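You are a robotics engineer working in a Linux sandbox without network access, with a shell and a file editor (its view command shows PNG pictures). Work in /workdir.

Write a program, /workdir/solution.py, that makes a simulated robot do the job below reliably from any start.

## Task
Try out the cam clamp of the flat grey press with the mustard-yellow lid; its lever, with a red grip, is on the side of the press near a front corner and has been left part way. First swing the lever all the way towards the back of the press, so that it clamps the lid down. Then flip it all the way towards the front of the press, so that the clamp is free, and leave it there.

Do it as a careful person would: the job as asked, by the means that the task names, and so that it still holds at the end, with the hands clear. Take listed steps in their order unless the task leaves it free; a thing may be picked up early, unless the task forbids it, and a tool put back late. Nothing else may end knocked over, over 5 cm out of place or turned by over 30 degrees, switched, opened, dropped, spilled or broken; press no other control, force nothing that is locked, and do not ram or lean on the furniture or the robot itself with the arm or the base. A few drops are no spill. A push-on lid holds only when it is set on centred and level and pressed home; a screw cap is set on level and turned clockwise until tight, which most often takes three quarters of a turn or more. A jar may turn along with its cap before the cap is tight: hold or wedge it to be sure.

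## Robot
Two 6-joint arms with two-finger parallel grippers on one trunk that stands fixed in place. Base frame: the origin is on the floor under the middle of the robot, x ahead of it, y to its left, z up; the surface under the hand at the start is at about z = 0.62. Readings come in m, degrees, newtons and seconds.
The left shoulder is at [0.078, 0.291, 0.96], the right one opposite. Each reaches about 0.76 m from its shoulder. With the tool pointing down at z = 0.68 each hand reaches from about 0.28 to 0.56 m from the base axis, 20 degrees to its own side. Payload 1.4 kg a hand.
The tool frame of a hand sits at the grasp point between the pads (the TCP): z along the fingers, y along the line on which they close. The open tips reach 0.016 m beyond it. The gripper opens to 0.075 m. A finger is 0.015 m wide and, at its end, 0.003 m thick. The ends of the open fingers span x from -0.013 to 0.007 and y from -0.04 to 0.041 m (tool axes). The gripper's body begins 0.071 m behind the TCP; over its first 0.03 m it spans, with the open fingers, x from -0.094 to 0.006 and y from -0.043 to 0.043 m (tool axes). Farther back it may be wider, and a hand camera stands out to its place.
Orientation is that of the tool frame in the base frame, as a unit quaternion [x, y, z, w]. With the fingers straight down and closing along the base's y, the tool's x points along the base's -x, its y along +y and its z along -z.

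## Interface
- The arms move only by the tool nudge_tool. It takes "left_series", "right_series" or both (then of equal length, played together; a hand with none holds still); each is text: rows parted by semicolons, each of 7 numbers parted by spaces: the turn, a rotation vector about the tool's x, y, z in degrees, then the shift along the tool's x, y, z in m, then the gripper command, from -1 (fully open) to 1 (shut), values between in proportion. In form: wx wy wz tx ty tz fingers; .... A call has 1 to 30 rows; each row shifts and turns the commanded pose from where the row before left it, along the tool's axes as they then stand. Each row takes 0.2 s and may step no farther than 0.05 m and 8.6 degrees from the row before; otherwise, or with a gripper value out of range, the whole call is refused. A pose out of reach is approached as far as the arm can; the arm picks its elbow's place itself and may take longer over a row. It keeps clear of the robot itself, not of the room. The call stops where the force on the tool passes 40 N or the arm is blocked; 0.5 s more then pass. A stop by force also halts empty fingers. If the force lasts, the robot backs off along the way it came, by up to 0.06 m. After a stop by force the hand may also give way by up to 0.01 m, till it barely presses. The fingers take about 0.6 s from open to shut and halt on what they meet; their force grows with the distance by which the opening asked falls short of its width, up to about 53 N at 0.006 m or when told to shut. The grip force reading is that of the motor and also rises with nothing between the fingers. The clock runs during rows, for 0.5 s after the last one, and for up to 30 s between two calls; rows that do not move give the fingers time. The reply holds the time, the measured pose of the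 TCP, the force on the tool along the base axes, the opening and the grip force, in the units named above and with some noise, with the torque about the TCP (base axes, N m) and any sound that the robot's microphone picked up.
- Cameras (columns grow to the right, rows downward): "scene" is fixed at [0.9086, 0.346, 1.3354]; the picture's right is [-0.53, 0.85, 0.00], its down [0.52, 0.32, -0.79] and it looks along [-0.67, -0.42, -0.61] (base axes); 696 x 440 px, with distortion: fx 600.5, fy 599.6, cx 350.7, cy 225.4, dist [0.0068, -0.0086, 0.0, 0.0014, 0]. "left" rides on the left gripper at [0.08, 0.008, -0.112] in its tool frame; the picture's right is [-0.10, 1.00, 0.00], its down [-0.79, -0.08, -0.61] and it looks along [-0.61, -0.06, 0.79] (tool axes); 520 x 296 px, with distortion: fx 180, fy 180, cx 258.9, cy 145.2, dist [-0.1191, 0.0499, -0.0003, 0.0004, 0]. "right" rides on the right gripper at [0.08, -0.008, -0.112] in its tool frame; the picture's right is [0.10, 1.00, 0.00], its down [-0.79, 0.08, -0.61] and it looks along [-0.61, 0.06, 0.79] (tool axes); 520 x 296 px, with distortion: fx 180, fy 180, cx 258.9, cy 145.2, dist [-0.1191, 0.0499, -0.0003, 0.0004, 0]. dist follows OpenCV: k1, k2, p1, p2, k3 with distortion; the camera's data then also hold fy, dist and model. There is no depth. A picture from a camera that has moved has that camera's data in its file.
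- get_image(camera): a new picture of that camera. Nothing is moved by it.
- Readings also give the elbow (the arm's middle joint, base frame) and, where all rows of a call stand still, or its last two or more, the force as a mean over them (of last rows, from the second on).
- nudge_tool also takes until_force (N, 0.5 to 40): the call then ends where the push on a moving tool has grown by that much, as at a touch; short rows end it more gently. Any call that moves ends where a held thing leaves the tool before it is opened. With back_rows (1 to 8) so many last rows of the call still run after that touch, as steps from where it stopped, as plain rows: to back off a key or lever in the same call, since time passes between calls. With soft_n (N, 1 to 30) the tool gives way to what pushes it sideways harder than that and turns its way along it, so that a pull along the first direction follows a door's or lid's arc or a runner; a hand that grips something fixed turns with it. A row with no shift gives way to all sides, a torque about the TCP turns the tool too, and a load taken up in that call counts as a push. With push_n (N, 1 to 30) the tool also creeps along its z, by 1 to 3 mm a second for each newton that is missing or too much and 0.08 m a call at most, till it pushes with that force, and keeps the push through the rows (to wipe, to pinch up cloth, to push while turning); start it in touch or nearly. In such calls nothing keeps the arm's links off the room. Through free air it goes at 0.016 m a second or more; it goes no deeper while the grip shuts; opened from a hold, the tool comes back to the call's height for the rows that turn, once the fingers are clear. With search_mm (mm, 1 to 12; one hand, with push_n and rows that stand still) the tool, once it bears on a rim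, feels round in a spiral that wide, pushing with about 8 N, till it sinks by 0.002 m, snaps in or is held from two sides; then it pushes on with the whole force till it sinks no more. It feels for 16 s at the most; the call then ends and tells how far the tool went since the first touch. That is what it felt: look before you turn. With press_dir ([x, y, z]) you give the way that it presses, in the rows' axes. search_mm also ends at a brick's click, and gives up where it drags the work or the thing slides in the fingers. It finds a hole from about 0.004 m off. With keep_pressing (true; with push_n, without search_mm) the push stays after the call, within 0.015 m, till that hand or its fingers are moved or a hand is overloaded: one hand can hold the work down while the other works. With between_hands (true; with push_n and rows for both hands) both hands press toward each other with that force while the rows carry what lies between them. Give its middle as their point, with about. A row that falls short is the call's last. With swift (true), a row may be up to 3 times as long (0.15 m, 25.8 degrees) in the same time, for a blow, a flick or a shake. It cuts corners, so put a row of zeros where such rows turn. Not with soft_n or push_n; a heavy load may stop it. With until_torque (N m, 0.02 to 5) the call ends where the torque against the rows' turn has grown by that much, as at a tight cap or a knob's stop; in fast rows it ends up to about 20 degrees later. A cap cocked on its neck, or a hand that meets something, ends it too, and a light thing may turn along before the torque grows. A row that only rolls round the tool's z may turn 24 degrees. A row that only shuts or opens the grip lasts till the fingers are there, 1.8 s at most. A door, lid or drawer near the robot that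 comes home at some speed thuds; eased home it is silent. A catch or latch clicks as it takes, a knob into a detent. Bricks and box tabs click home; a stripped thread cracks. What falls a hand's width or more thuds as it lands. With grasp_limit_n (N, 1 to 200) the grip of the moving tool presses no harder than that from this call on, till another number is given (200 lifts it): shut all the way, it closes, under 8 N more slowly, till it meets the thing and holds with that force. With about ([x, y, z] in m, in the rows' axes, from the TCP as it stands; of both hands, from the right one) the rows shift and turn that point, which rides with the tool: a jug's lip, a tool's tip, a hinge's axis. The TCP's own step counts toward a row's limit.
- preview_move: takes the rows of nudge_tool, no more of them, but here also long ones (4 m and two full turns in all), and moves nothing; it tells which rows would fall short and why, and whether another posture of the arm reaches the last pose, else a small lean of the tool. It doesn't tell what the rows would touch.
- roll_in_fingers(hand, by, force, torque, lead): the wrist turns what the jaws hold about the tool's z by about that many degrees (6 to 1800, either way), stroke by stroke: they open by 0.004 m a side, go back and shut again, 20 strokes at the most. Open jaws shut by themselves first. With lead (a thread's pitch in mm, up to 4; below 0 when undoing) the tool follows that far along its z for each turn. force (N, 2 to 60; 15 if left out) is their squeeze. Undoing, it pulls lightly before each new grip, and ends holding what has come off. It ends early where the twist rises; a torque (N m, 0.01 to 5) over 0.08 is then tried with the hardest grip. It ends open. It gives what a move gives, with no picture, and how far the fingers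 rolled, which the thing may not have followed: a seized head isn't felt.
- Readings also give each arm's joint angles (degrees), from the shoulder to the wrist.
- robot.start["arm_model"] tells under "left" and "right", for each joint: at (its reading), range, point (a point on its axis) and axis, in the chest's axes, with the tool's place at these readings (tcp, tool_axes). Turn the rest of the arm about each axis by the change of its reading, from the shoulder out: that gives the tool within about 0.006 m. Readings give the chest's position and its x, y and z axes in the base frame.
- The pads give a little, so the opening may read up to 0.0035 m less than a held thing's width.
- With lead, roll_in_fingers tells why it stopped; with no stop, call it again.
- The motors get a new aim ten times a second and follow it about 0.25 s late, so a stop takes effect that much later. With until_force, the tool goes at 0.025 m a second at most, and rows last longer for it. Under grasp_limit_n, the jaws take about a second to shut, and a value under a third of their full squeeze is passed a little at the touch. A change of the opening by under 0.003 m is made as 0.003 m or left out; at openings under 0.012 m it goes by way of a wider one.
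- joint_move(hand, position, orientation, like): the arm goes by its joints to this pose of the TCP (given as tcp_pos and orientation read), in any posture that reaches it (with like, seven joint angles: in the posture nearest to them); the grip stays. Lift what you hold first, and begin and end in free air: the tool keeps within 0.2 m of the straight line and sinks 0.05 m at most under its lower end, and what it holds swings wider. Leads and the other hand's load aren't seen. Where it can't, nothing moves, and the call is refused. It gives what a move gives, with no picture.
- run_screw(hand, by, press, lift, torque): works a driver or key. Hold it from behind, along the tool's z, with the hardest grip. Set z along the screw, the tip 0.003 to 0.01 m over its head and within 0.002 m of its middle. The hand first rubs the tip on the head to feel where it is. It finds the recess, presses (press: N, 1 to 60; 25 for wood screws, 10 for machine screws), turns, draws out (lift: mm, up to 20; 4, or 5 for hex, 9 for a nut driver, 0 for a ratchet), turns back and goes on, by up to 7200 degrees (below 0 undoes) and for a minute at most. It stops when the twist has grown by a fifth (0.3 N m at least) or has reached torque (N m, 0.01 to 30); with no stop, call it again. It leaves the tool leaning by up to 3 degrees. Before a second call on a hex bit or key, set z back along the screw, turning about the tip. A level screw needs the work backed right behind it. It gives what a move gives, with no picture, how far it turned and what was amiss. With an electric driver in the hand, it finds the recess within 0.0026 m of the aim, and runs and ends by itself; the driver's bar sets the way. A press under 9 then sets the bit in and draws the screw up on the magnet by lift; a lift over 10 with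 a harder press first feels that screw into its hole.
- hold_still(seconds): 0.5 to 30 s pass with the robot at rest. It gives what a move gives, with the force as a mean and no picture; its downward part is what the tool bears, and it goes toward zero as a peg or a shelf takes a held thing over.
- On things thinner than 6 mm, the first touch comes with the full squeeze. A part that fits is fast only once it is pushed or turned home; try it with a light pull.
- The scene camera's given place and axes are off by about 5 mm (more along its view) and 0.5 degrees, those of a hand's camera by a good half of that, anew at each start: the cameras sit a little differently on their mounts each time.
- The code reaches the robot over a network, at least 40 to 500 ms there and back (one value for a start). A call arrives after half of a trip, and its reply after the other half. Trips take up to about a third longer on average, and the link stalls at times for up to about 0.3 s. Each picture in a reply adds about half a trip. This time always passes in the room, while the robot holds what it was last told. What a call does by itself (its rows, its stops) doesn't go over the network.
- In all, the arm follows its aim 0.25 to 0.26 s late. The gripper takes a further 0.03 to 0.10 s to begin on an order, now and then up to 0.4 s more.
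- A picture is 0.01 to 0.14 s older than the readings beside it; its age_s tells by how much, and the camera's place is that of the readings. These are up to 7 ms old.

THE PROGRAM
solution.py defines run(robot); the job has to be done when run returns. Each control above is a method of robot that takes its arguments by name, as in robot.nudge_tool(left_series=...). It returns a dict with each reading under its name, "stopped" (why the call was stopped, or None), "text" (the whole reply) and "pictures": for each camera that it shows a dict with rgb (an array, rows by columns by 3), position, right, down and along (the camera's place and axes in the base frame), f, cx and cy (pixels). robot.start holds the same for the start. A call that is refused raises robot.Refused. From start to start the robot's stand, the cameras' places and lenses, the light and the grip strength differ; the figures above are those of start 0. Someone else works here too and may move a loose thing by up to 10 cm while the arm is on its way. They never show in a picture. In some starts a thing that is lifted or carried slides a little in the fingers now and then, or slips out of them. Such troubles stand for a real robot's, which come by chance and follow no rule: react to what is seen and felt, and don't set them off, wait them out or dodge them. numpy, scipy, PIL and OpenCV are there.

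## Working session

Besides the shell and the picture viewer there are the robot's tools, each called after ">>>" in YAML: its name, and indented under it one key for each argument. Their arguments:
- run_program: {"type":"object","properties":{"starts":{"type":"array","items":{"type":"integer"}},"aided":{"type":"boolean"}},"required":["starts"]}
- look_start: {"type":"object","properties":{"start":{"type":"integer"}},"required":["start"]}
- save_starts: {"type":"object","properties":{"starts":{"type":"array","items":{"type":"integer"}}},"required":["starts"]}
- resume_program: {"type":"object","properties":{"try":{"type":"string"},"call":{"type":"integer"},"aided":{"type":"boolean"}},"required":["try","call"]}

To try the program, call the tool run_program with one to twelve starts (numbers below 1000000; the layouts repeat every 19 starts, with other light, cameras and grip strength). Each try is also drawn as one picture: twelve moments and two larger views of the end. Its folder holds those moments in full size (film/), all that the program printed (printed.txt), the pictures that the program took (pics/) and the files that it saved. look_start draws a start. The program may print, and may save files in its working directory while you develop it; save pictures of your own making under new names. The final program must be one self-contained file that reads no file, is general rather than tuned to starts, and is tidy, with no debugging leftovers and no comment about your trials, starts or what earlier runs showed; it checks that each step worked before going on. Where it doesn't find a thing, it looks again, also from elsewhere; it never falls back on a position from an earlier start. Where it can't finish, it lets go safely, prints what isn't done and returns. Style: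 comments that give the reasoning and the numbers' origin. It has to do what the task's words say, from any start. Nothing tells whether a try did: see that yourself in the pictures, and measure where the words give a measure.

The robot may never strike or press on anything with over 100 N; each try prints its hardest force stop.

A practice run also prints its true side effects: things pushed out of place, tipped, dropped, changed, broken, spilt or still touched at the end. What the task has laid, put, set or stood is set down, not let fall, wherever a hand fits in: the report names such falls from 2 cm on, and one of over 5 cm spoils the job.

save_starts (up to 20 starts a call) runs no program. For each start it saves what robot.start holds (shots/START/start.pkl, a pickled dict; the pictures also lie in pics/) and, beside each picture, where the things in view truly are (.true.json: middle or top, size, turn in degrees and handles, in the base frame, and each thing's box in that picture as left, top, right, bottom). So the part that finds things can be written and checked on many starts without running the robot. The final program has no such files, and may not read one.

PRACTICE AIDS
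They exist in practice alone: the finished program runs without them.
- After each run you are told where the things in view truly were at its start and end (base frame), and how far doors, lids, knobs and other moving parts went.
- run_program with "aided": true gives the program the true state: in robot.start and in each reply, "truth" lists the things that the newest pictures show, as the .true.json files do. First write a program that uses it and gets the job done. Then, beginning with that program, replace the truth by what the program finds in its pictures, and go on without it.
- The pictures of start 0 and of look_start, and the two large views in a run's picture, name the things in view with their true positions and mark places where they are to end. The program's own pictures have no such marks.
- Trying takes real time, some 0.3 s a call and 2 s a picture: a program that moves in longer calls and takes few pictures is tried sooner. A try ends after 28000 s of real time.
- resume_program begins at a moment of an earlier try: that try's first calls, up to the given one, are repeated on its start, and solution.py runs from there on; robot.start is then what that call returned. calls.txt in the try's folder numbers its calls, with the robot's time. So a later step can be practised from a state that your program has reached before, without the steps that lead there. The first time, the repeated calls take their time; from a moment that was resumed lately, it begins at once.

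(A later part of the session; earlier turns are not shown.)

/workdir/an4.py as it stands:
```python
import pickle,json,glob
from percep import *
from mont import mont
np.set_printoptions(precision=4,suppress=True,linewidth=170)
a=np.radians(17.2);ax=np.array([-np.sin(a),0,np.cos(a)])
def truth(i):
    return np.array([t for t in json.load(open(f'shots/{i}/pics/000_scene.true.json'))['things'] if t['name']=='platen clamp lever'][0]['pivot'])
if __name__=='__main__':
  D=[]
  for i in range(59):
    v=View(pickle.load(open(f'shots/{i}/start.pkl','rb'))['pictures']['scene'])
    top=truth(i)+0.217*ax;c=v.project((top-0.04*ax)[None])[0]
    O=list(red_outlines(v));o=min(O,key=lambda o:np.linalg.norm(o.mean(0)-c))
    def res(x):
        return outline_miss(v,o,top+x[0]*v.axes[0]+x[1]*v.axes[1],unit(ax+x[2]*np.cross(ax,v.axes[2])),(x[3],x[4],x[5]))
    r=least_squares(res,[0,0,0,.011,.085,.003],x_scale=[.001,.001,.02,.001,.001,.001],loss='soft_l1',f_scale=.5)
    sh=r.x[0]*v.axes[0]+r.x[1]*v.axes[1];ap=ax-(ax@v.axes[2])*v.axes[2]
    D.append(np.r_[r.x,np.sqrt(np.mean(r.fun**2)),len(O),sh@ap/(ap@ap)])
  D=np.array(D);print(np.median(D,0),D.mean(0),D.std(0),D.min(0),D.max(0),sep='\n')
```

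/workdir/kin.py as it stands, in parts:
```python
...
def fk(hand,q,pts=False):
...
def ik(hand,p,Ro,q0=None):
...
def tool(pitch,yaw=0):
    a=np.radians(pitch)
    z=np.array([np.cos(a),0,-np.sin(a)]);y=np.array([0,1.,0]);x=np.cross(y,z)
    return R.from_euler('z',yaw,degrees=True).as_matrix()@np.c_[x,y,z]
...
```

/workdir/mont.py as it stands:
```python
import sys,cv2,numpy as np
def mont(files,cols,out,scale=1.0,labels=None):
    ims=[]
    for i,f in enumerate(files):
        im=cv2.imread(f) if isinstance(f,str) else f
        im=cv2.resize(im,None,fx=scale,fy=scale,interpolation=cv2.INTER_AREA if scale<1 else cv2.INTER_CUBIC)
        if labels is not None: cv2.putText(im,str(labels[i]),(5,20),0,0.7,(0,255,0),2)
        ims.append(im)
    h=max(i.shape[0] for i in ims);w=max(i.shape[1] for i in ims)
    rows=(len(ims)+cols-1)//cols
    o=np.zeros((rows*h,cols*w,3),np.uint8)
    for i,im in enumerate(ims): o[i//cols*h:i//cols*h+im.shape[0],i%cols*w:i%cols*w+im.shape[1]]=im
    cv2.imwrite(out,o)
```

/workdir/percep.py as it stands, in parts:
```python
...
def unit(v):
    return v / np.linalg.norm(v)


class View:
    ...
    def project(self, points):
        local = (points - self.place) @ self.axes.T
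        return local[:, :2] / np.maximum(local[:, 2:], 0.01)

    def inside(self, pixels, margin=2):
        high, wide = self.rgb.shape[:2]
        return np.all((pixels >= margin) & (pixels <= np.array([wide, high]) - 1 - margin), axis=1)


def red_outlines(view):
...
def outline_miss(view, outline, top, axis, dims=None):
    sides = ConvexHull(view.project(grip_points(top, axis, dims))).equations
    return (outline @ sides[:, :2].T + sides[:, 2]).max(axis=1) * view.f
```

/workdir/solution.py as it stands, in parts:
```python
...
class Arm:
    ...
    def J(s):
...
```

```bash
cd /workdir; cat > an5.py <<'E'
from an4 import *
S=[]
for i in range(59):
    v=View(pickle.load(open(f'shots/{i}/start.pkl','rb'))['pictures']['scene'])
    top=truth(i)+0.217*ax;c=v.project((top-0.04*ax)[None])[0]
    o=min(red_outlines(v),key=lambda o:np.linalg.norm(o.mean(0)-c));S.append((i,v,o,top))
def fit(s,dims):
    i,v,o,top=s
    res=lambda x: outline_miss(v,o,top+x[0]*v.axes[0]+x[1]*v.axes[1],unit(ax+x[2]*np.cross(ax,v.axes[2])),dims)
    r=least_squares(res,[0,0,0],x_scale=[.001,.001,.02])
    sh=r.x[0]*v.axes[0]+r.x[1]*v.axes[1];ap=ax-(ax@v.axes[2])*v.axes[2]
    return np.sqrt(np.mean(r.fun**2)),sh@ap/(ap@ap)
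e=[fit(s,(.0105,.089,.003))[0] for s in S];print([(S[k][0],round(x,2)) for k,x in enumerate(e) if x>0.5])
G=[s for s,x in zip(S,e) if x<0.5][::2]
for dims in [(.0105,.085,.002),(.0105,.087,.002),(.0105,.087,.003),(.0105,.089,.003),(.0105,.090,.003),(.0105,.090,.004),(.0105,.092,.004),(.0107,.089,.003),(.0103,.089,.003)]:
    D=np.array([fit(s,dims) for s in G]);print(dims,D.mean(0))
def loadpic(f):
    d=json.load(open(f[:-4]+'.json'));d['rgb']=cv2.imread(f)[...,::-1].copy();return d
for f in ['runs/005_start0/pics/005_left.png','runs/005_start2/pics/005_right.png','runs/003_start0/pics/008_left.png','runs/003_start2/pics/008_right.png','runs/003_start0/pics/004_left.png','runs/003_start2/pics/004_right.png']:
    v=View(loadpic(f));top=truth(int(f[14]))+.218*ax;c=v.project((top-0.04*ax)[None])[0]
    o=min(red_outlines(v),key=lambda o:np.linalg.norm(o.mean(0)-c))
    res=lambda x: outline_miss(v,o,top+x[:3],unit(ax+[x[3],x[4],0]),(.0105,x[5],x[6]))
    r=least_squares(res,[0,0,0,0,0,.089,.003],x_scale=[.001]*3+[.02]*2+[.001]*2)
    print(f,r.x,np.sqrt(np.mean(r.fun**2)))
E
python3 an5.py
```

```text
[(29, np.float64(1.08)), (45, np.float64(0.99)), (52, np.float64(0.99)), (53, np.float64(2.43))]
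(0.0105, 0.085, 0.002) [ 0.3515 -0.0006]
(0.0105, 0.087, 0.002) [0.2225 0.0001]
(0.0105, 0.087, 0.003) [0.3324 0.0002]
(0.0105, 0.089, 0.003) [0.216 0.001]
(0.0105, 0.09, 0.003) [0.2488 0.0014]
(0.0105, 0.09, 0.004) [0.242  0.0014]
(0.0105, 0.092, 0.004) [0.2593 0.0022]
(0.0107, 0.089, 0.003) [0.2674 0.001 ]
(0.0103, 0.089, 0.003) [0.2543 0.001 ]
runs/005_start0/pics/005_left.png [ 0.0119 -0.0003  0.0019  0.0638 -0.0562  0.0876  0.0027] 0.22214572514025274
runs/005_start2/pics/005_right.png [ 0.0019  0.0021  0.0092  0.0363 -0.0027  0.0889  0.0027] 0.22315825824130828
runs/003_start0/pics/008_left.png [ 0.0104  0.      0.0006  0.0353 -0.0426  0.0876  0.0031] 0.16429054636580176
runs/003_start2/pics/008_right.png [0.004  0.0031 0.0083 0.0182 0.002  0.0888 0.003 ] 0.16800638354202868
runs/003_start0/pics/004_left.png [ 0.0141 -0.0013 -0.0006  0.0493 -0.043   0.089   0.0033] 0.16888706600654593
runs/003_start2/pics/004_right.png [ 0.0035  0.0041  0.0081 -0.0864 -0.0056  0.0932  0.003 ] 0.18330171114200888
```

```bash
cd /workdir; cat > an6.py <<'E'
from an4 import *
ims=[]
for i in [29,45,52,53,55,43]:
    v=View(pickle.load(open(f'shots/{i}/start.pkl','rb'))['pictures']['scene'])
    top=truth(i)+0.217*ax;c=v.project((top-0.04*ax)[None])[0]
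    o=min(red_outlines(v),key=lambda o:np.linalg.norm(o.mean(0)-c))
    px=o*v.f+v.matrix[:2,2];cx,cy=px.mean(0).astype(int)
    im=cv2.resize(cv2.copyMakeBorder(v.rgb[...,::-1],60,60,60,60,0)[cy:cy+120,cx+20:cx+100],None,fx=4,fy=4,interpolation=cv2.INTER_CUBIC)
    for p in (px-[cx-40,cy-60]+.5)*4: cv2.circle(im,(int(p[0]),int(p[1])),1,(0,255,0),-1)
    ims.append(im)
mont(ims,6,'v/a.png')
H=[];W=[]
for i in range(59):
    P=pickle.load(open(f'shots/{i}/start.pkl','rb'))['pictures']
    for c in P:
        v=View(P[c]);hsv=cv2.cvtColor(cv2.GaussianBlur(v.rgb,(0,0),1),cv2.COLOR_RGB2HSV_FULL)
        for L,pts in [(H,[[0,-.08,.08],[0.05,-.2,.08],[-0.02,-.3,.08]]),(W,[[-.2,.05,-.035],[-.2,-.2,-.035]])]:
            uv=cv2.projectPoints((truth(i)+np.array(pts)-v.place)@v.axes.T,np.zeros(3),np.zeros(3),v.matrix,v.dist)[0].reshape(-1,2)
            for p in uv[v.inside(uv)]:
                x=hsv[int(p[1]),int(p[0])]
                if x[1]>50 and x[2]>50: L.append(x*[360/256,1,1])
print(np.percentile(H,[0,2,5,10,50,90,98,100],axis=0).round().T);print(np.percentile(W,[0,2,5,10,50,90,98,100],axis=0).round().T)
E
python3 an6.py
```

```text
[[  4.  35.  37.  38.  41.  42.  45.  46.]
 [ 51.  91. 129. 144. 175. 187. 191. 206.]
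 [ 54.  69.  97. 106. 128. 155. 182. 194.]]
[[  4.  27.  28.  30.  32.  35.  38.  39.]
 [ 51.  61.  67.  74.  88. 101. 108. 204.]
 [ 97. 126. 135. 142. 168. 195. 212. 254.]]
```

View /workdir/v/a.png

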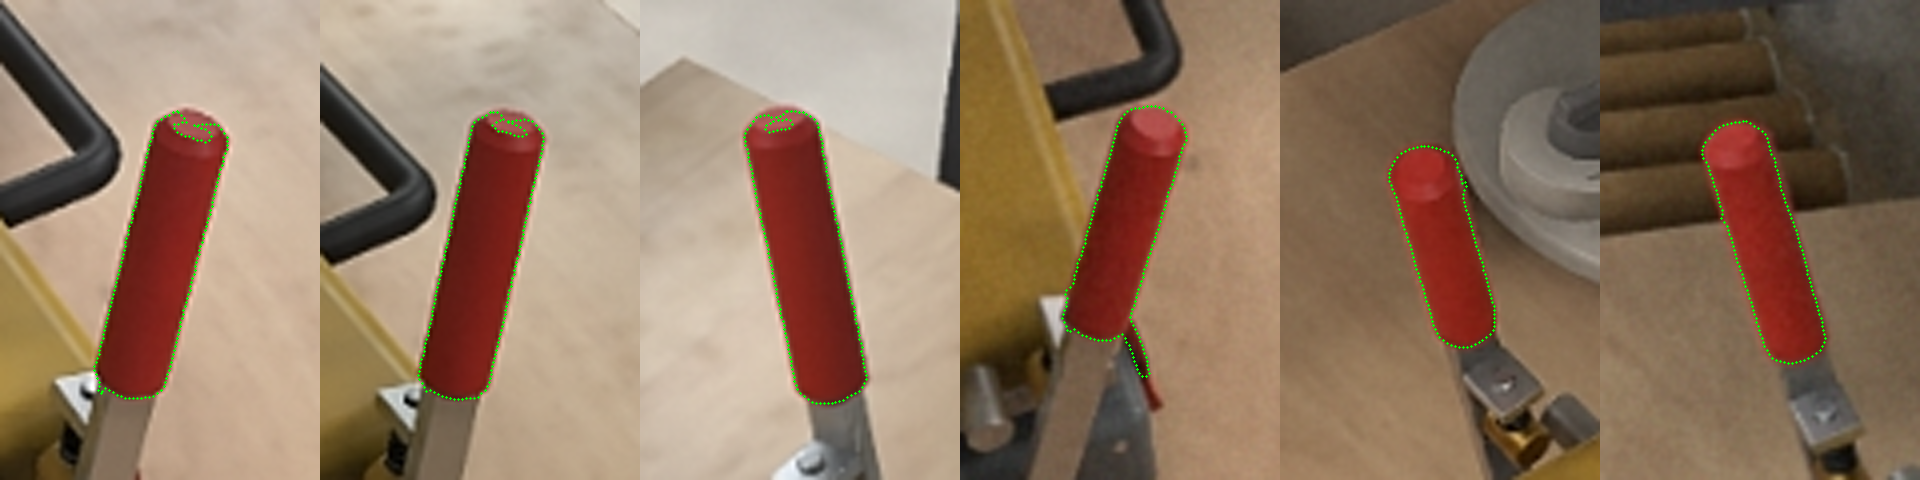

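```bash
cd /workdir; python3 -c "
import pickle
L=pickle.load(open('runs/005_start1/log.pkl','rb'))
seen=set()
for i,l in enumerate(L):
    for x in l['r']['text'].split('\n'):
        if not x.startswith(('left','right','clock','chest')) and x not in seen: seen.add(x);print(i,x)
print([k for k in L[-1]['r'] if not k.startswith(('left','right'))],L[-1]['r']['stopped'])
L=pickle.load(open('runs/005_start0/log.pkl','rb'))
print([(l['r']['heard']) for l in L if 'heard' in l['r']])
"; cat > an7.py <<'E'
from kin import *
np.set_printoptions(precision=1,suppress=True,linewidth=170)
K=np.array([80,80,1e9,80,10,10,10.])
for hand,y in [('left',.033),('right',-.017),('right',-.067)]:
 for pitch in [8,12]:
  for th,f in [(3,28),(-3,36),(-4,-36),(40,-14)]:
    t=np.radians(th);p=np.array([.62-.203*np.sin(t),y,.655+.203*np.cos(t)]);tan=np.array([np.cos(t),0,np.sin(t)])
    q,e=ik(hand,p,tool(pitch));p0,_,P,A=fk(hand,q,True);J=np.cross(A,p-P).T
    C=J@np.diag(1/K)@J.T;nat=np.linalg.solve(C,tan);nat/=nat@tan
    s=''
    for sh in [0,.5,.65,1]:
        F=f*(sh*tan+(1-sh)*nat);dq=np.degrees(J.T@F/K)
        s+=' | %.2f off %3.0f wr %4.1f'%(np.linalg.norm(F/f),1000*np.linalg.norm(fk(hand,q+dq)[0]-p0),abs(dq[4:]).max())
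    print(hand[0],y,pitch,'%3d %3d'%(th,f),s)
E
python3 an7.py
```

```text
50 the right forearm leant on something, up to 20 N
51 the right forearm leant on something, up to 15 N
52 the right forearm leant on something, up to 16 N
['stopped', 'text', 'clock', 'the right forearm leant on something, up to 16 N', 'chest position', 'chest axes', 'truth'] None
['click']
l 0.033 8   3  28  | 1.10 off  20 wr  6.4 | 1.03 off  67 wr  6.8 | 1.01 off  83 wr  8.4 | 1.00 off 120 wr 12.2
l 0.033 8  -3  36  | 1.06 off  22 wr  8.1 | 1.02 off  69 wr  6.6 | 1.01 off  85 wr  8.1 | 1.00 off 123 wr 11.4
l 0.033 8  -4 -36  | 1.06 off  24 wr  8.1 | 1.02 off  63 wr  6.3 | 1.01 off  78 wr  7.6 | 1.00 off 114 wr 10.7
l 0.033 8  40 -14  | 1.68 off  40 wr  3.1 | 1.20 off  69 wr  8.1 | 1.11 off  79 wr  9.6 | 1.00 off 102 wr 13.1
l 0.033 12   3  28  | 1.12 off  21 wr  6.1 | 1.03 off  73 wr  8.8 | 1.01 off  90 wr 10.5 | 1.00 off 130 wr 14.4
l 0.033 12  -3  36  | 1.07 off  24 wr  7.7 | 1.02 off  75 wr  9.3 | 1.01 off  93 wr 10.8 | 1.00 off 135 wr 14.4
l 0.033 12  -4 -36  | 1.07 off  26 wr  7.7 | 1.02 off  70 wr  8.9 | 1.01 off  86 wr 10.3 | 1.00 off 125 wr 13.7
l 0.033 12  40 -14  | 1.75 off  44 wr  4.5 | 1.23 off  74 wr  9.1 | 1.12 off  84 wr 10.5 | 1.00 off 107 wr 13.7
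r -0.017 8   3  28  | 1.10 off  21 wr  6.8 | 1.03 off  67 wr  6.9 | 1.01 off  83 wr  8.4 | 1.00 off 120 wr 12.0
r -0.017 8  -3  36  | 1.07 off  23 wr  8.7 | 1.02 off  70 wr  6.7 | 1.01 off  86 wr  8.1 | 1.00 off 124 wr 11.2
r -0.017 8  -4 -36  | 1.06 off  26 wr  8.6 | 1.02 off  64 wr  6.4 | 1.01 off  79 wr  7.6 | 1.00 off 115 wr 10.5
r -0.017 8  40 -14  | 1.66 off  41 wr  3.4 | 1.20 off  69 wr  8.1 | 1.10 off  79 wr  9.5 | 1.00 off 101 wr 12.9
r -0.017 12   3  28  | 1.12 off  23 wr  6.5 | 1.03 off  73 wr  8.9 | 1.02 off  90 wr 10.5 | 1.00 off 130 wr 14.2
r -0.017 12  -3  36  | 1.08 off  25 wr  8.2 | 1.02 off  76 wr  9.4 | 1.01 off  94 wr 10.8 | 1.00 off 136 wr 14.2
r -0.017 12  -4 -36  | 1.07 off  28 wr  8.2 | 1.02 off  70 wr  9.0 | 1.01 off  87 wr 10.4 | 1.00 off 126 wr 13.5
r -0.017 12  40 -14  | 1.72 off  45 wr  4.8 | 1.22 off  74 wr  9.1 | 1.11 off  84 wr 10.4 | 1.00 off 107 wr 13.4
r -0.067 8   3  28  | 1.10 off  18 wr  5.5 | 1.03 off  66 wr  6.7 | 1.01 off  83 wr  8.5 | 1.00 off 121 wr 12.6
r -0.067 8  -3  36  | 1.06 off  20 wr  7.0 | 1.02 off  67 wr  6.5 | 1.01 off  83 wr  8.1 | 1.00 off 122 wr 11.8
r -0.067 8  -4 -36  | 1.05 off  22 wr  7.0 | 1.01 off  62 wr  6.1 | 1.01 off  77 wr  7.6 | 1.00 off 113 wr 11.0
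r -0.067 8  40 -14  | 1.71 off  38 wr  2.5 | 1.22 off  69 wr  8.1 | 1.11 off  80 wr  9.8 | 1.00 off 104 wr 13.7
r -0.067 12   3  28  | 1.11 off  19 wr  5.3 | 1.03 off  72 wr  8.7 | 1.01 off  90 wr 10.6 | 1.00 off 132 wr 14.9
r -0.067 12  -3  36  | 1.07 off  22 wr  6.7 | 1.02 off  74 wr  9.1 | 1.01 off  92 wr 10.8 | 1.00 off 135 wr 14.9
r -0.067 12  -4 -36  | 1.06 off  23 wr  6.7 | 1.02 off  69 wr  8.7 | 1.01 off  86 wr 10.3 | 1.00 off 126 wr 14.1
r -0.067 12  40 -14  | 1.80 off  42 wr  3.8 | 1.25 off  75 wr  9.1 | 1.13 off  85 wr 10.6 | 1.00 off 110 wr 14.3
```

```bash
cd /workdir && ls && cat solution.py && cat percep.py && cat kin.py && cat mont.py && cat an4.py | head -40 && cat an5.py | head -40
```

```text
an1.py
an2.py
an3.py
an4.py
an5.py
an6.py
an7.py
kin.py
mont.py
percep.py
pics
plot.py
runs
shots
solution.py
start0
v
import numpy as np, pickle
from scipy.spatial.transform import Rotation as R
np.set_printoptions(precision=4,suppress=True,linewidth=200)
K=np.array([80,80,1e9,80,10,10,10.])
PITCH=8; RAD=0.202; SHARE=1.0
def tool(pitch):
    a=np.radians(pitch)
    z=np.array([np.cos(a),0,-np.sin(a)]);y=np.array([0,1.,0]);x=np.cross(y,z)
    return R.from_matrix(np.c_[x,y,z])
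def lever(r):
    for t in r.get('truth',[]):
        if t['name']=='platen clamp lever': return t
class Arm:
    def __init__(s,robot,h):
        s.robot=robot;s.h=h;s.take(robot.start);s.cp,s.cR=s.p,s.R;s.grip=-1;s.log=[]
    def take(s,r):
        s.r=r;s.p=np.array(r[s.h+'_tcp_pos']);s.R=R.from_quat(r[s.h+'_orientation'])
        s.F=np.array(r.get(s.h+'_mean force',r[s.h+'_ft_force']))
    def J(s):
        m=s.robot.start['arm_model'][s.h];q=s.r[s.h+'_joint angles']
        Rr=np.eye(3);t=np.zeros(3);cols=[]
        for i in range(7):
            a=np.array(m['axis'][i]);p=np.array(m['point'][i])
            P=Rr@p+t+s.r['chest position'];A=Rr@a
            cols.append(np.r_[np.cross(A,s.p-P),A])
            Ri=R.from_rotvec(a*np.radians(q[i]-m['at'][i])).as_matrix()
            t=t+Rr@(p-Ri@p);Rr=Rr@Ri
        return np.array(cols).T
    def fk(s,q):
        m=s.robot.start['arm_model'][s.h]
        Rr=R.identity();t=np.zeros(3)
        for i in range(7):
            a=np.array(m['axis'][i]);p=np.array(m['point'][i])
            Ri=R.from_rotvec(a*np.radians(q[i]-m['at'][i]))
            t=t+Rr.apply(p-Ri.apply(p));Rr=Rr*Ri
        return Rr.apply(m['tcp'])+t,Rr
    def C(s):
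        J=s.J();return J@np.diag(1/K)@J.T
    def joint(s,p,Ro):
        s.take(s.robot.joint_move(hand=s.h,position=list(p),orientation=list(Ro.as_quat())));s.cp,s.cR=p,Ro
    def go(s,poses,step=0.012,still=0,**kw):
        rows=[]
        for p,Ro in poses:
            rv=(s.cR.inv()*Ro).as_rotvec();d=p-s.cp
            n=int(max(1,np.ceil(np.linalg.norm(d)/step),np.ceil(np.linalg.norm(rv)/0.07)))
            for i in range(n):
                rows.append('%.3f %.3f %.3f %.5f %.5f %.5f %.2f'%(*np.degrees(rv/n),*s.cR.inv().apply(d/n),s.grip))
                s.cR=s.cR*R.from_rotvec(rv/n)
            s.cp=p
        rows+=['0 0 0 0 0 0 %.2f'%s.grip]*still
        s.take(s.robot.nudge_tool(**{s.h+'_series':';'.join(rows)},**kw))
        s.log.append(dict(cp=s.cp,cq=s.cR.as_quat(),r={k:v for k,v in s.r.items() if k!='pictures'},J=s.J(),h=s.h))
        if 'commanded pose is now' in s.r['text']: s.cp,s.cR=s.p,s.R
def run(robot):
    L=lever(robot.start); piv=np.array(L['pivot'])
    h='left' if piv[1]>0 else 'right'
    a=Arm(robot,h);Rt=tool(PITCH);z=Rt.as_matrix()[:,2]
    def show(tag):
        r=a.r;l=lever(r)
        print('%-9s'%tag,'t',r['clock'],'p',a.p,'off',((a.cp-a.p)*1000).round(0),'rot',np.degrees((a.R*Rt.inv()).as_rotvec()).round(1),'F',a.F.round(1),'|F| %.1f'%np.linalg.norm(a.F),'T',r[h+'_torque'],'w',r[h+'_grip_width'],'STOP' if r['stopped'] else '','th %.1f'%ang(),'ang',l and l['now'],r.get('heard',''))
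    def at(th):
        t=np.radians(th);return piv+RAD*np.array([-np.sin(t),0,np.cos(t)])
    def ang(): d=a.p-piv;return np.degrees(np.arctan2(-d[0],d[2]))
    g=at(17.2)
    o=Arm(robot,'left' if h=='right' else 'right');o.go([(np.array([0.3,0.3 if h=='right' else -0.3,1.0]),o.R)],step=0.03)
    a.joint(g-0.10*z,Rt);show('pre')
    a.go([(g+0.004*z,Rt)]);show('at')
    robot.get_image(camera=h)
    a.grip=1;a.go([],still=4);show('shut')
    a.go([(at(t),Rt) for t in [14,11,8,5]]);show('arc')
    def push(f):
        t=np.radians(ang());tan=np.array([np.cos(t),0,np.sin(t)])
        C=a.C();nat=np.linalg.solve(C,np.r_[tan,0,0,0]);nat/=nat[:3]@tan
        w=f*(SHARE*np.r_[tan,0,0,0]+(1-SHARE)*nat)
        q=np.array(a.r[h+'_joint angles']);p0,R0=a.fk(q);p1,R1=a.fk(q+np.degrees(a.J().T@w/K))
        a.go([(a.p+p1-p0,R1*R0.inv()*Rt)],still=3);show('f %g'%f)
    f=16
    for i in range(30):
        p0=a.p;push(f)
        if a.r['stopped'] or 'click' in a.r['text']: break
        if np.linalg.norm(a.p-p0)<0.004: f+=2
    robot.get_image(camera=h)
    push(0);f=-20
    for i in range(30):
        p0=a.p;push(f)
        if a.r['stopped'] or ang()>2: break
        if np.linalg.norm(a.p-p0)<0.004: f-=2
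    push(0)
    a.go([(at(t),Rt) for t in np.linspace(ang(),38,10)],step=0.02);show('arc')
    for f in [-10,-14,-18,0]: push(f)
    robot.get_image(camera=h)
    a.grip=-1;a.go([],still=4);show('open')
    a.go([(a.cp-0.06*z+[0,0,.03],Rt)]);show('out')
    pickle.dump(a.log,open('log.pkl','wb'))
import cv2
import numpy as np
from scipy.optimize import least_squares
from scipy.spatial import ConvexHull

GRIP_RADIUS = 0.011
GRIP_LENGTH = 0.085
GRIP_BEVEL = 0.003
LEVER_LENGTH = 0.217
LID_ABOVE_PIVOT = 0.08
UP = np.array([0.0, 0.0, 1.0])


def unit(v):
    return v / np.linalg.norm(v)


class View:
    def __init__(self, picture):
        self.rgb = picture["rgb"]
        self.place = np.asarray(picture["position"], float)
        self.axes = np.array([picture["right"], picture["down"], picture["along"]], float)
        self.f = picture["f"]
        self.matrix = np.array([[self.f, 0, picture["cx"]], [0, picture.get("fy", self.f), picture["cy"]], [0, 0, 1]])
        self.dist = np.asarray(picture.get("dist", np.zeros(5)), float)

    def flat(self, pixels):
        pixels = np.asarray(pixels, float).reshape(-1, 1, 2)
        return cv2.undistortPoints(pixels, self.matrix, self.dist).reshape(-1, 2)

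    def rays(self, flat):
        return np.c_[flat, np.ones(len(flat))] @ self.axes

    def project(self, points):
        local = (points - self.place) @ self.axes.T
        return local[:, :2] / np.maximum(local[:, 2:], 0.01)

    def inside(self, pixels, margin=2):
        high, wide = self.rgb.shape[:2]
        return np.all((pixels >= margin) & (pixels <= np.array([wide, high]) - 1 - margin), axis=1)


def red_outlines(view):
    rgb = view.rgb.astype(np.float32)
    red, green, blue = cv2.split(cv2.GaussianBlur(rgb, (0, 0), 0.7))
    mask = (red > 2.0 * green) & (red > 1.8 * blue) & (red > 30) & (green - blue < 0.22 * (red - blue))
    count, labels, stats, _ = cv2.connectedComponentsWithStats(mask.astype(np.uint8))
    redness = rgb[..., 0] - 1.4 * rgb[..., 1]
    zoom, pad = 4, 6
    for k in range(1, count):
        left, top, wide, high, area = stats[k]
        if area < 60:
            continue
        x0, y0 = max(left - pad, 0), max(top - pad, 0)
        box = np.s_[y0:top + high + pad, x0:left + wide + pad]
        blob = (labels[box] == k).astype(np.uint8)
        window = np.ones((5, 5), np.uint8)
        half = (cv2.dilate(redness[box], window) + cv2.erode(redness[box], window)) / 2
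        step = redness[box] - half
        step[cv2.erode(blob, window) > 0] = 20
        step[cv2.dilate(blob, window) == 0] = -20
        fine = cv2.resize(step, None, fx=zoom, fy=zoom, interpolation=cv2.INTER_LINEAR) > 0
        contours, _ = cv2.findContours(fine.astype(np.uint8), cv2.RETR_EXTERNAL, cv2.CHAIN_APPROX_NONE)
        if not contours:
            continue
        pixels = (max(contours, key=cv2.contourArea)[::zoom, 0] + 0.5) / zoom - 0.5 + (x0, y0)
        pixels = pixels[view.inside(pixels)]
        if len(pixels) >= 25:
            yield view.flat(pixels)


def grip_points(top, axis, dims=None):
    Rr, L, B = dims or (GRIP_RADIUS, GRIP_LENGTH, GRIP_BEVEL)
    first = unit(np.cross(axis, [0.3, 1.0, 0.0]))
    turn = np.linspace(0, 2 * np.pi, 24, endpoint=False)[:, None]
    ring = np.cos(turn) * first + np.sin(turn) * np.cross(axis, first)
    rims = [(0, Rr - B), (B, Rr), (L - B, Rr), (L, Rr - B)]
    return np.vstack([top - down * axis + radius * ring for down, radius in rims])


def outline_miss(view, outline, top, axis, dims=None):
    sides = ConvexHull(view.project(grip_points(top, axis, dims))).equations
    return (outline @ sides[:, :2].T + sides[:, 2]).max(axis=1) * view.f
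import numpy as np,pickle
from scipy.spatial.transform import Rotation as R
from scipy.optimize import least_squares
d=pickle.load(open('/workdir/shots/0/start.pkl','rb'))
def fk(hand,q,pts=False):
    m=d['arm_model'][hand]
    Rr=np.eye(3);t=np.zeros(3);P=[];A=[]
    for i in range(7):
        a=np.array(m['axis'][i]);p=np.array(m['point'][i])
        P.append(Rr@p+t+[0,0,.96]);A.append(Rr@a)
        Ri=R.from_rotvec(a*np.radians(q[i]-m['at'][i])).as_matrix()
        t=t+Rr@(p-Ri@p);Rr=Rr@Ri
    pos=Rr@np.array(m['tcp'])+t+[0,0,.96]
    Ro=Rr@np.array(m['tool_axes']).T
    if pts: return pos,Ro,np.array(P),np.array(A)
    return pos,Ro
def ik(hand,p,Ro,q0=None):
    m=d['arm_model'][hand];idx=[0,1,3,4,5,6]
    lo=np.array(m['range'])[idx,0];hi=np.array(m['range'])[idx,1]
    def full(x):
        q=np.zeros(7);q[idx]=x;return q
    def f(x):
        a,b=fk(hand,full(x));return np.r_[a-p,0.2*R.from_matrix(b@Ro.T).as_rotvec()]
    r=least_squares(f,np.array(m['at'] if q0 is None else q0)[idx],bounds=(lo,hi))
    return full(r.x),np.linalg.norm(r.fun)
def tool(pitch,yaw=0):
    a=np.radians(pitch)
    z=np.array([np.cos(a),0,-np.sin(a)]);y=np.array([0,1.,0]);x=np.cross(y,z)
    return R.from_euler('z',yaw,degrees=True).as_matrix()@np.c_[x,y,z]
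if __name__=='__main__':
  np.set_printoptions(precision=2,suppress=True,linewidth=150)
  for hand in ['left','right']:
    for y in [0.033,-0.067]:
      for pitch in [15,30,45,60]:
        for th in [-12,17,48]:
            t=np.radians(th);p=np.array([.62-.195*np.sin(t),y,.655+.195*np.cos(t)])
            q,e=ik(hand,p,tool(pitch))
            _,_,P,A=fk(hand,q,True)
            J=np.cross(A,p-P)
            print(hand,y,pitch,th,q.round(0),round(e,3),'arms',J@np.array([np.cos(t),0,np.sin(t)]))
import sys,cv2,numpy as np
def mont(files,cols,out,scale=1.0,labels=None):
    ims=[]
    for i,f in enumerate(files):
        im=cv2.imread(f) if isinstance(f,str) else f
        im=cv2.resize(im,None,fx=scale,fy=scale,interpolation=cv2.INTER_AREA if scale<1 else cv2.INTER_CUBIC)
        if labels is not None: cv2.putText(im,str(labels[i]),(5,20),0,0.7,(0,255,0),2)
        ims.append(im)
    h=max(i.shape[0] for i in ims);w=max(i.shape[1] for i in ims)
    rows=(len(ims)+cols-1)//cols
    o=np.zeros((rows*h,cols*w,3),np.uint8)
    for i,im in enumerate(ims): o[i//cols*h:i//cols*h+im.shape[0],i%cols*w:i%cols*w+im.shape[1]]=im
    cv2.imwrite(out,o)
import pickle,json,glob
from percep import *
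from mont import mont
np.set_printoptions(precision=4,suppress=True,linewidth=170)
a=np.radians(17.2);ax=np.array([-np.sin(a),0,np.cos(a)])
def truth(i):
    return np.array([t for t in json.load(open(f'shots/{i}/pics/000_scene.true.json'))['things'] if t['name']=='platen clamp lever'][0]['pivot'])
if __name__=='__main__':
  D=[]
  for i in range(59):
    v=View(pickle.load(open(f'shots/{i}/start.pkl','rb'))['pictures']['scene'])
    top=truth(i)+0.217*ax;c=v.project((top-0.04*ax)[None])[0]
    O=list(red_outlines(v));o=min(O,key=lambda o:np.linalg.norm(o.mean(0)-c))
    def res(x):
        return outline_miss(v,o,top+x[0]*v.axes[0]+x[1]*v.axes[1],unit(ax+x[2]*np.cross(ax,v.axes[2])),(x[3],x[4],x[5]))
    r=least_squares(res,[0,0,0,.011,.085,.003],x_scale=[.001,.001,.02,.001,.001,.001],loss='soft_l1',f_scale=.5)
    sh=r.x[0]*v.axes[0]+r.x[1]*v.axes[1];ap=ax-(ax@v.axes[2])*v.axes[2]
    D.append(np.r_[r.x,np.sqrt(np.mean(r.fun**2)),len(O),sh@ap/(ap@ap)])
  D=np.array(D);print(np.median(D,0),D.mean(0),D.std(0),D.min(0),D.max(0),sep='\n')
from an4 import *
S=[]
for i in range(59):
    v=View(pickle.load(open(f'shots/{i}/start.pkl','rb'))['pictures']['scene'])
    top=truth(i)+0.217*ax;c=v.project((top-0.04*ax)[None])[0]
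    o=min(red_outlines(v),key=lambda o:np.linalg.norm(o.mean(0)-c));S.append((i,v,o,top))
def fit(s,dims):
    i,v,o,top=s
    res=lambda x: outline_miss(v,o,top+x[0]*v.axes[0]+x[1]*v.axes[1],unit(ax+x[2]*np.cross(ax,v.axes[2])),dims)
    r=least_squares(res,[0,0,0],x_scale=[.001,.001,.02])
    sh=r.x[0]*v.axes[0]+r.x[1]*v.axes[1];ap=ax-(ax@v.axes[2])*v.axes[2]
    return np.sqrt(np.mean(r.fun**2)),sh@ap/(ap@ap)
e=[fit(s,(.0105,.089,.003))[0] for s in S];print([(S[k][0],round(x,2)) for k,x in enumerate(e) if x>0.5])
G=[s for s,x in zip(S,e) if x<0.5][::2]
for dims in [(.0105,.085,.002),(.0105,.087,.002),(.0105,.087,.003),(.0105,.089,.003),(.0105,.090,.003),(.0105,.090,.004),(.0105,.092,.004),(.0107,.089,.003),(.0103,.089,.003)]:
    D=np.array([fit(s,dims) for s in G]);print(dims,D.mean(0))
def loadpic(f):
    d=json.load(open(f[:-4]+'.json'));d['rgb']=cv2.imread(f)[...,::-1].copy();return d
for f in ['runs/005_start0/pics/005_left.png','runs/005_start2/pics/005_right.png','runs/003_start0/pics/008_left.png','runs/003_start2/pics/008_right.png','runs/003_start0/pics/004_left.png','runs/003_start2/pics/004_right.png']:
    v=View(loadpic(f));top=truth(int(f[14]))+.218*ax;c=v.project((top-0.04*ax)[None])[0]
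    o=min(red_outlines(v),key=lambda o:np.linalg.norm(o.mean(0)-c))
    res=lambda x: outline_miss(v,o,top+x[:3],unit(ax+[x[3],x[4],0]),(.0105,x[5],x[6]))
    r=least_squares(res,[0,0,0,0,0,.089,.003],x_scale=[.001]*3+[.02]*2+[.001]*2)
    print(f,r.x,np.sqrt(np.mean(r.fun**2)))
```

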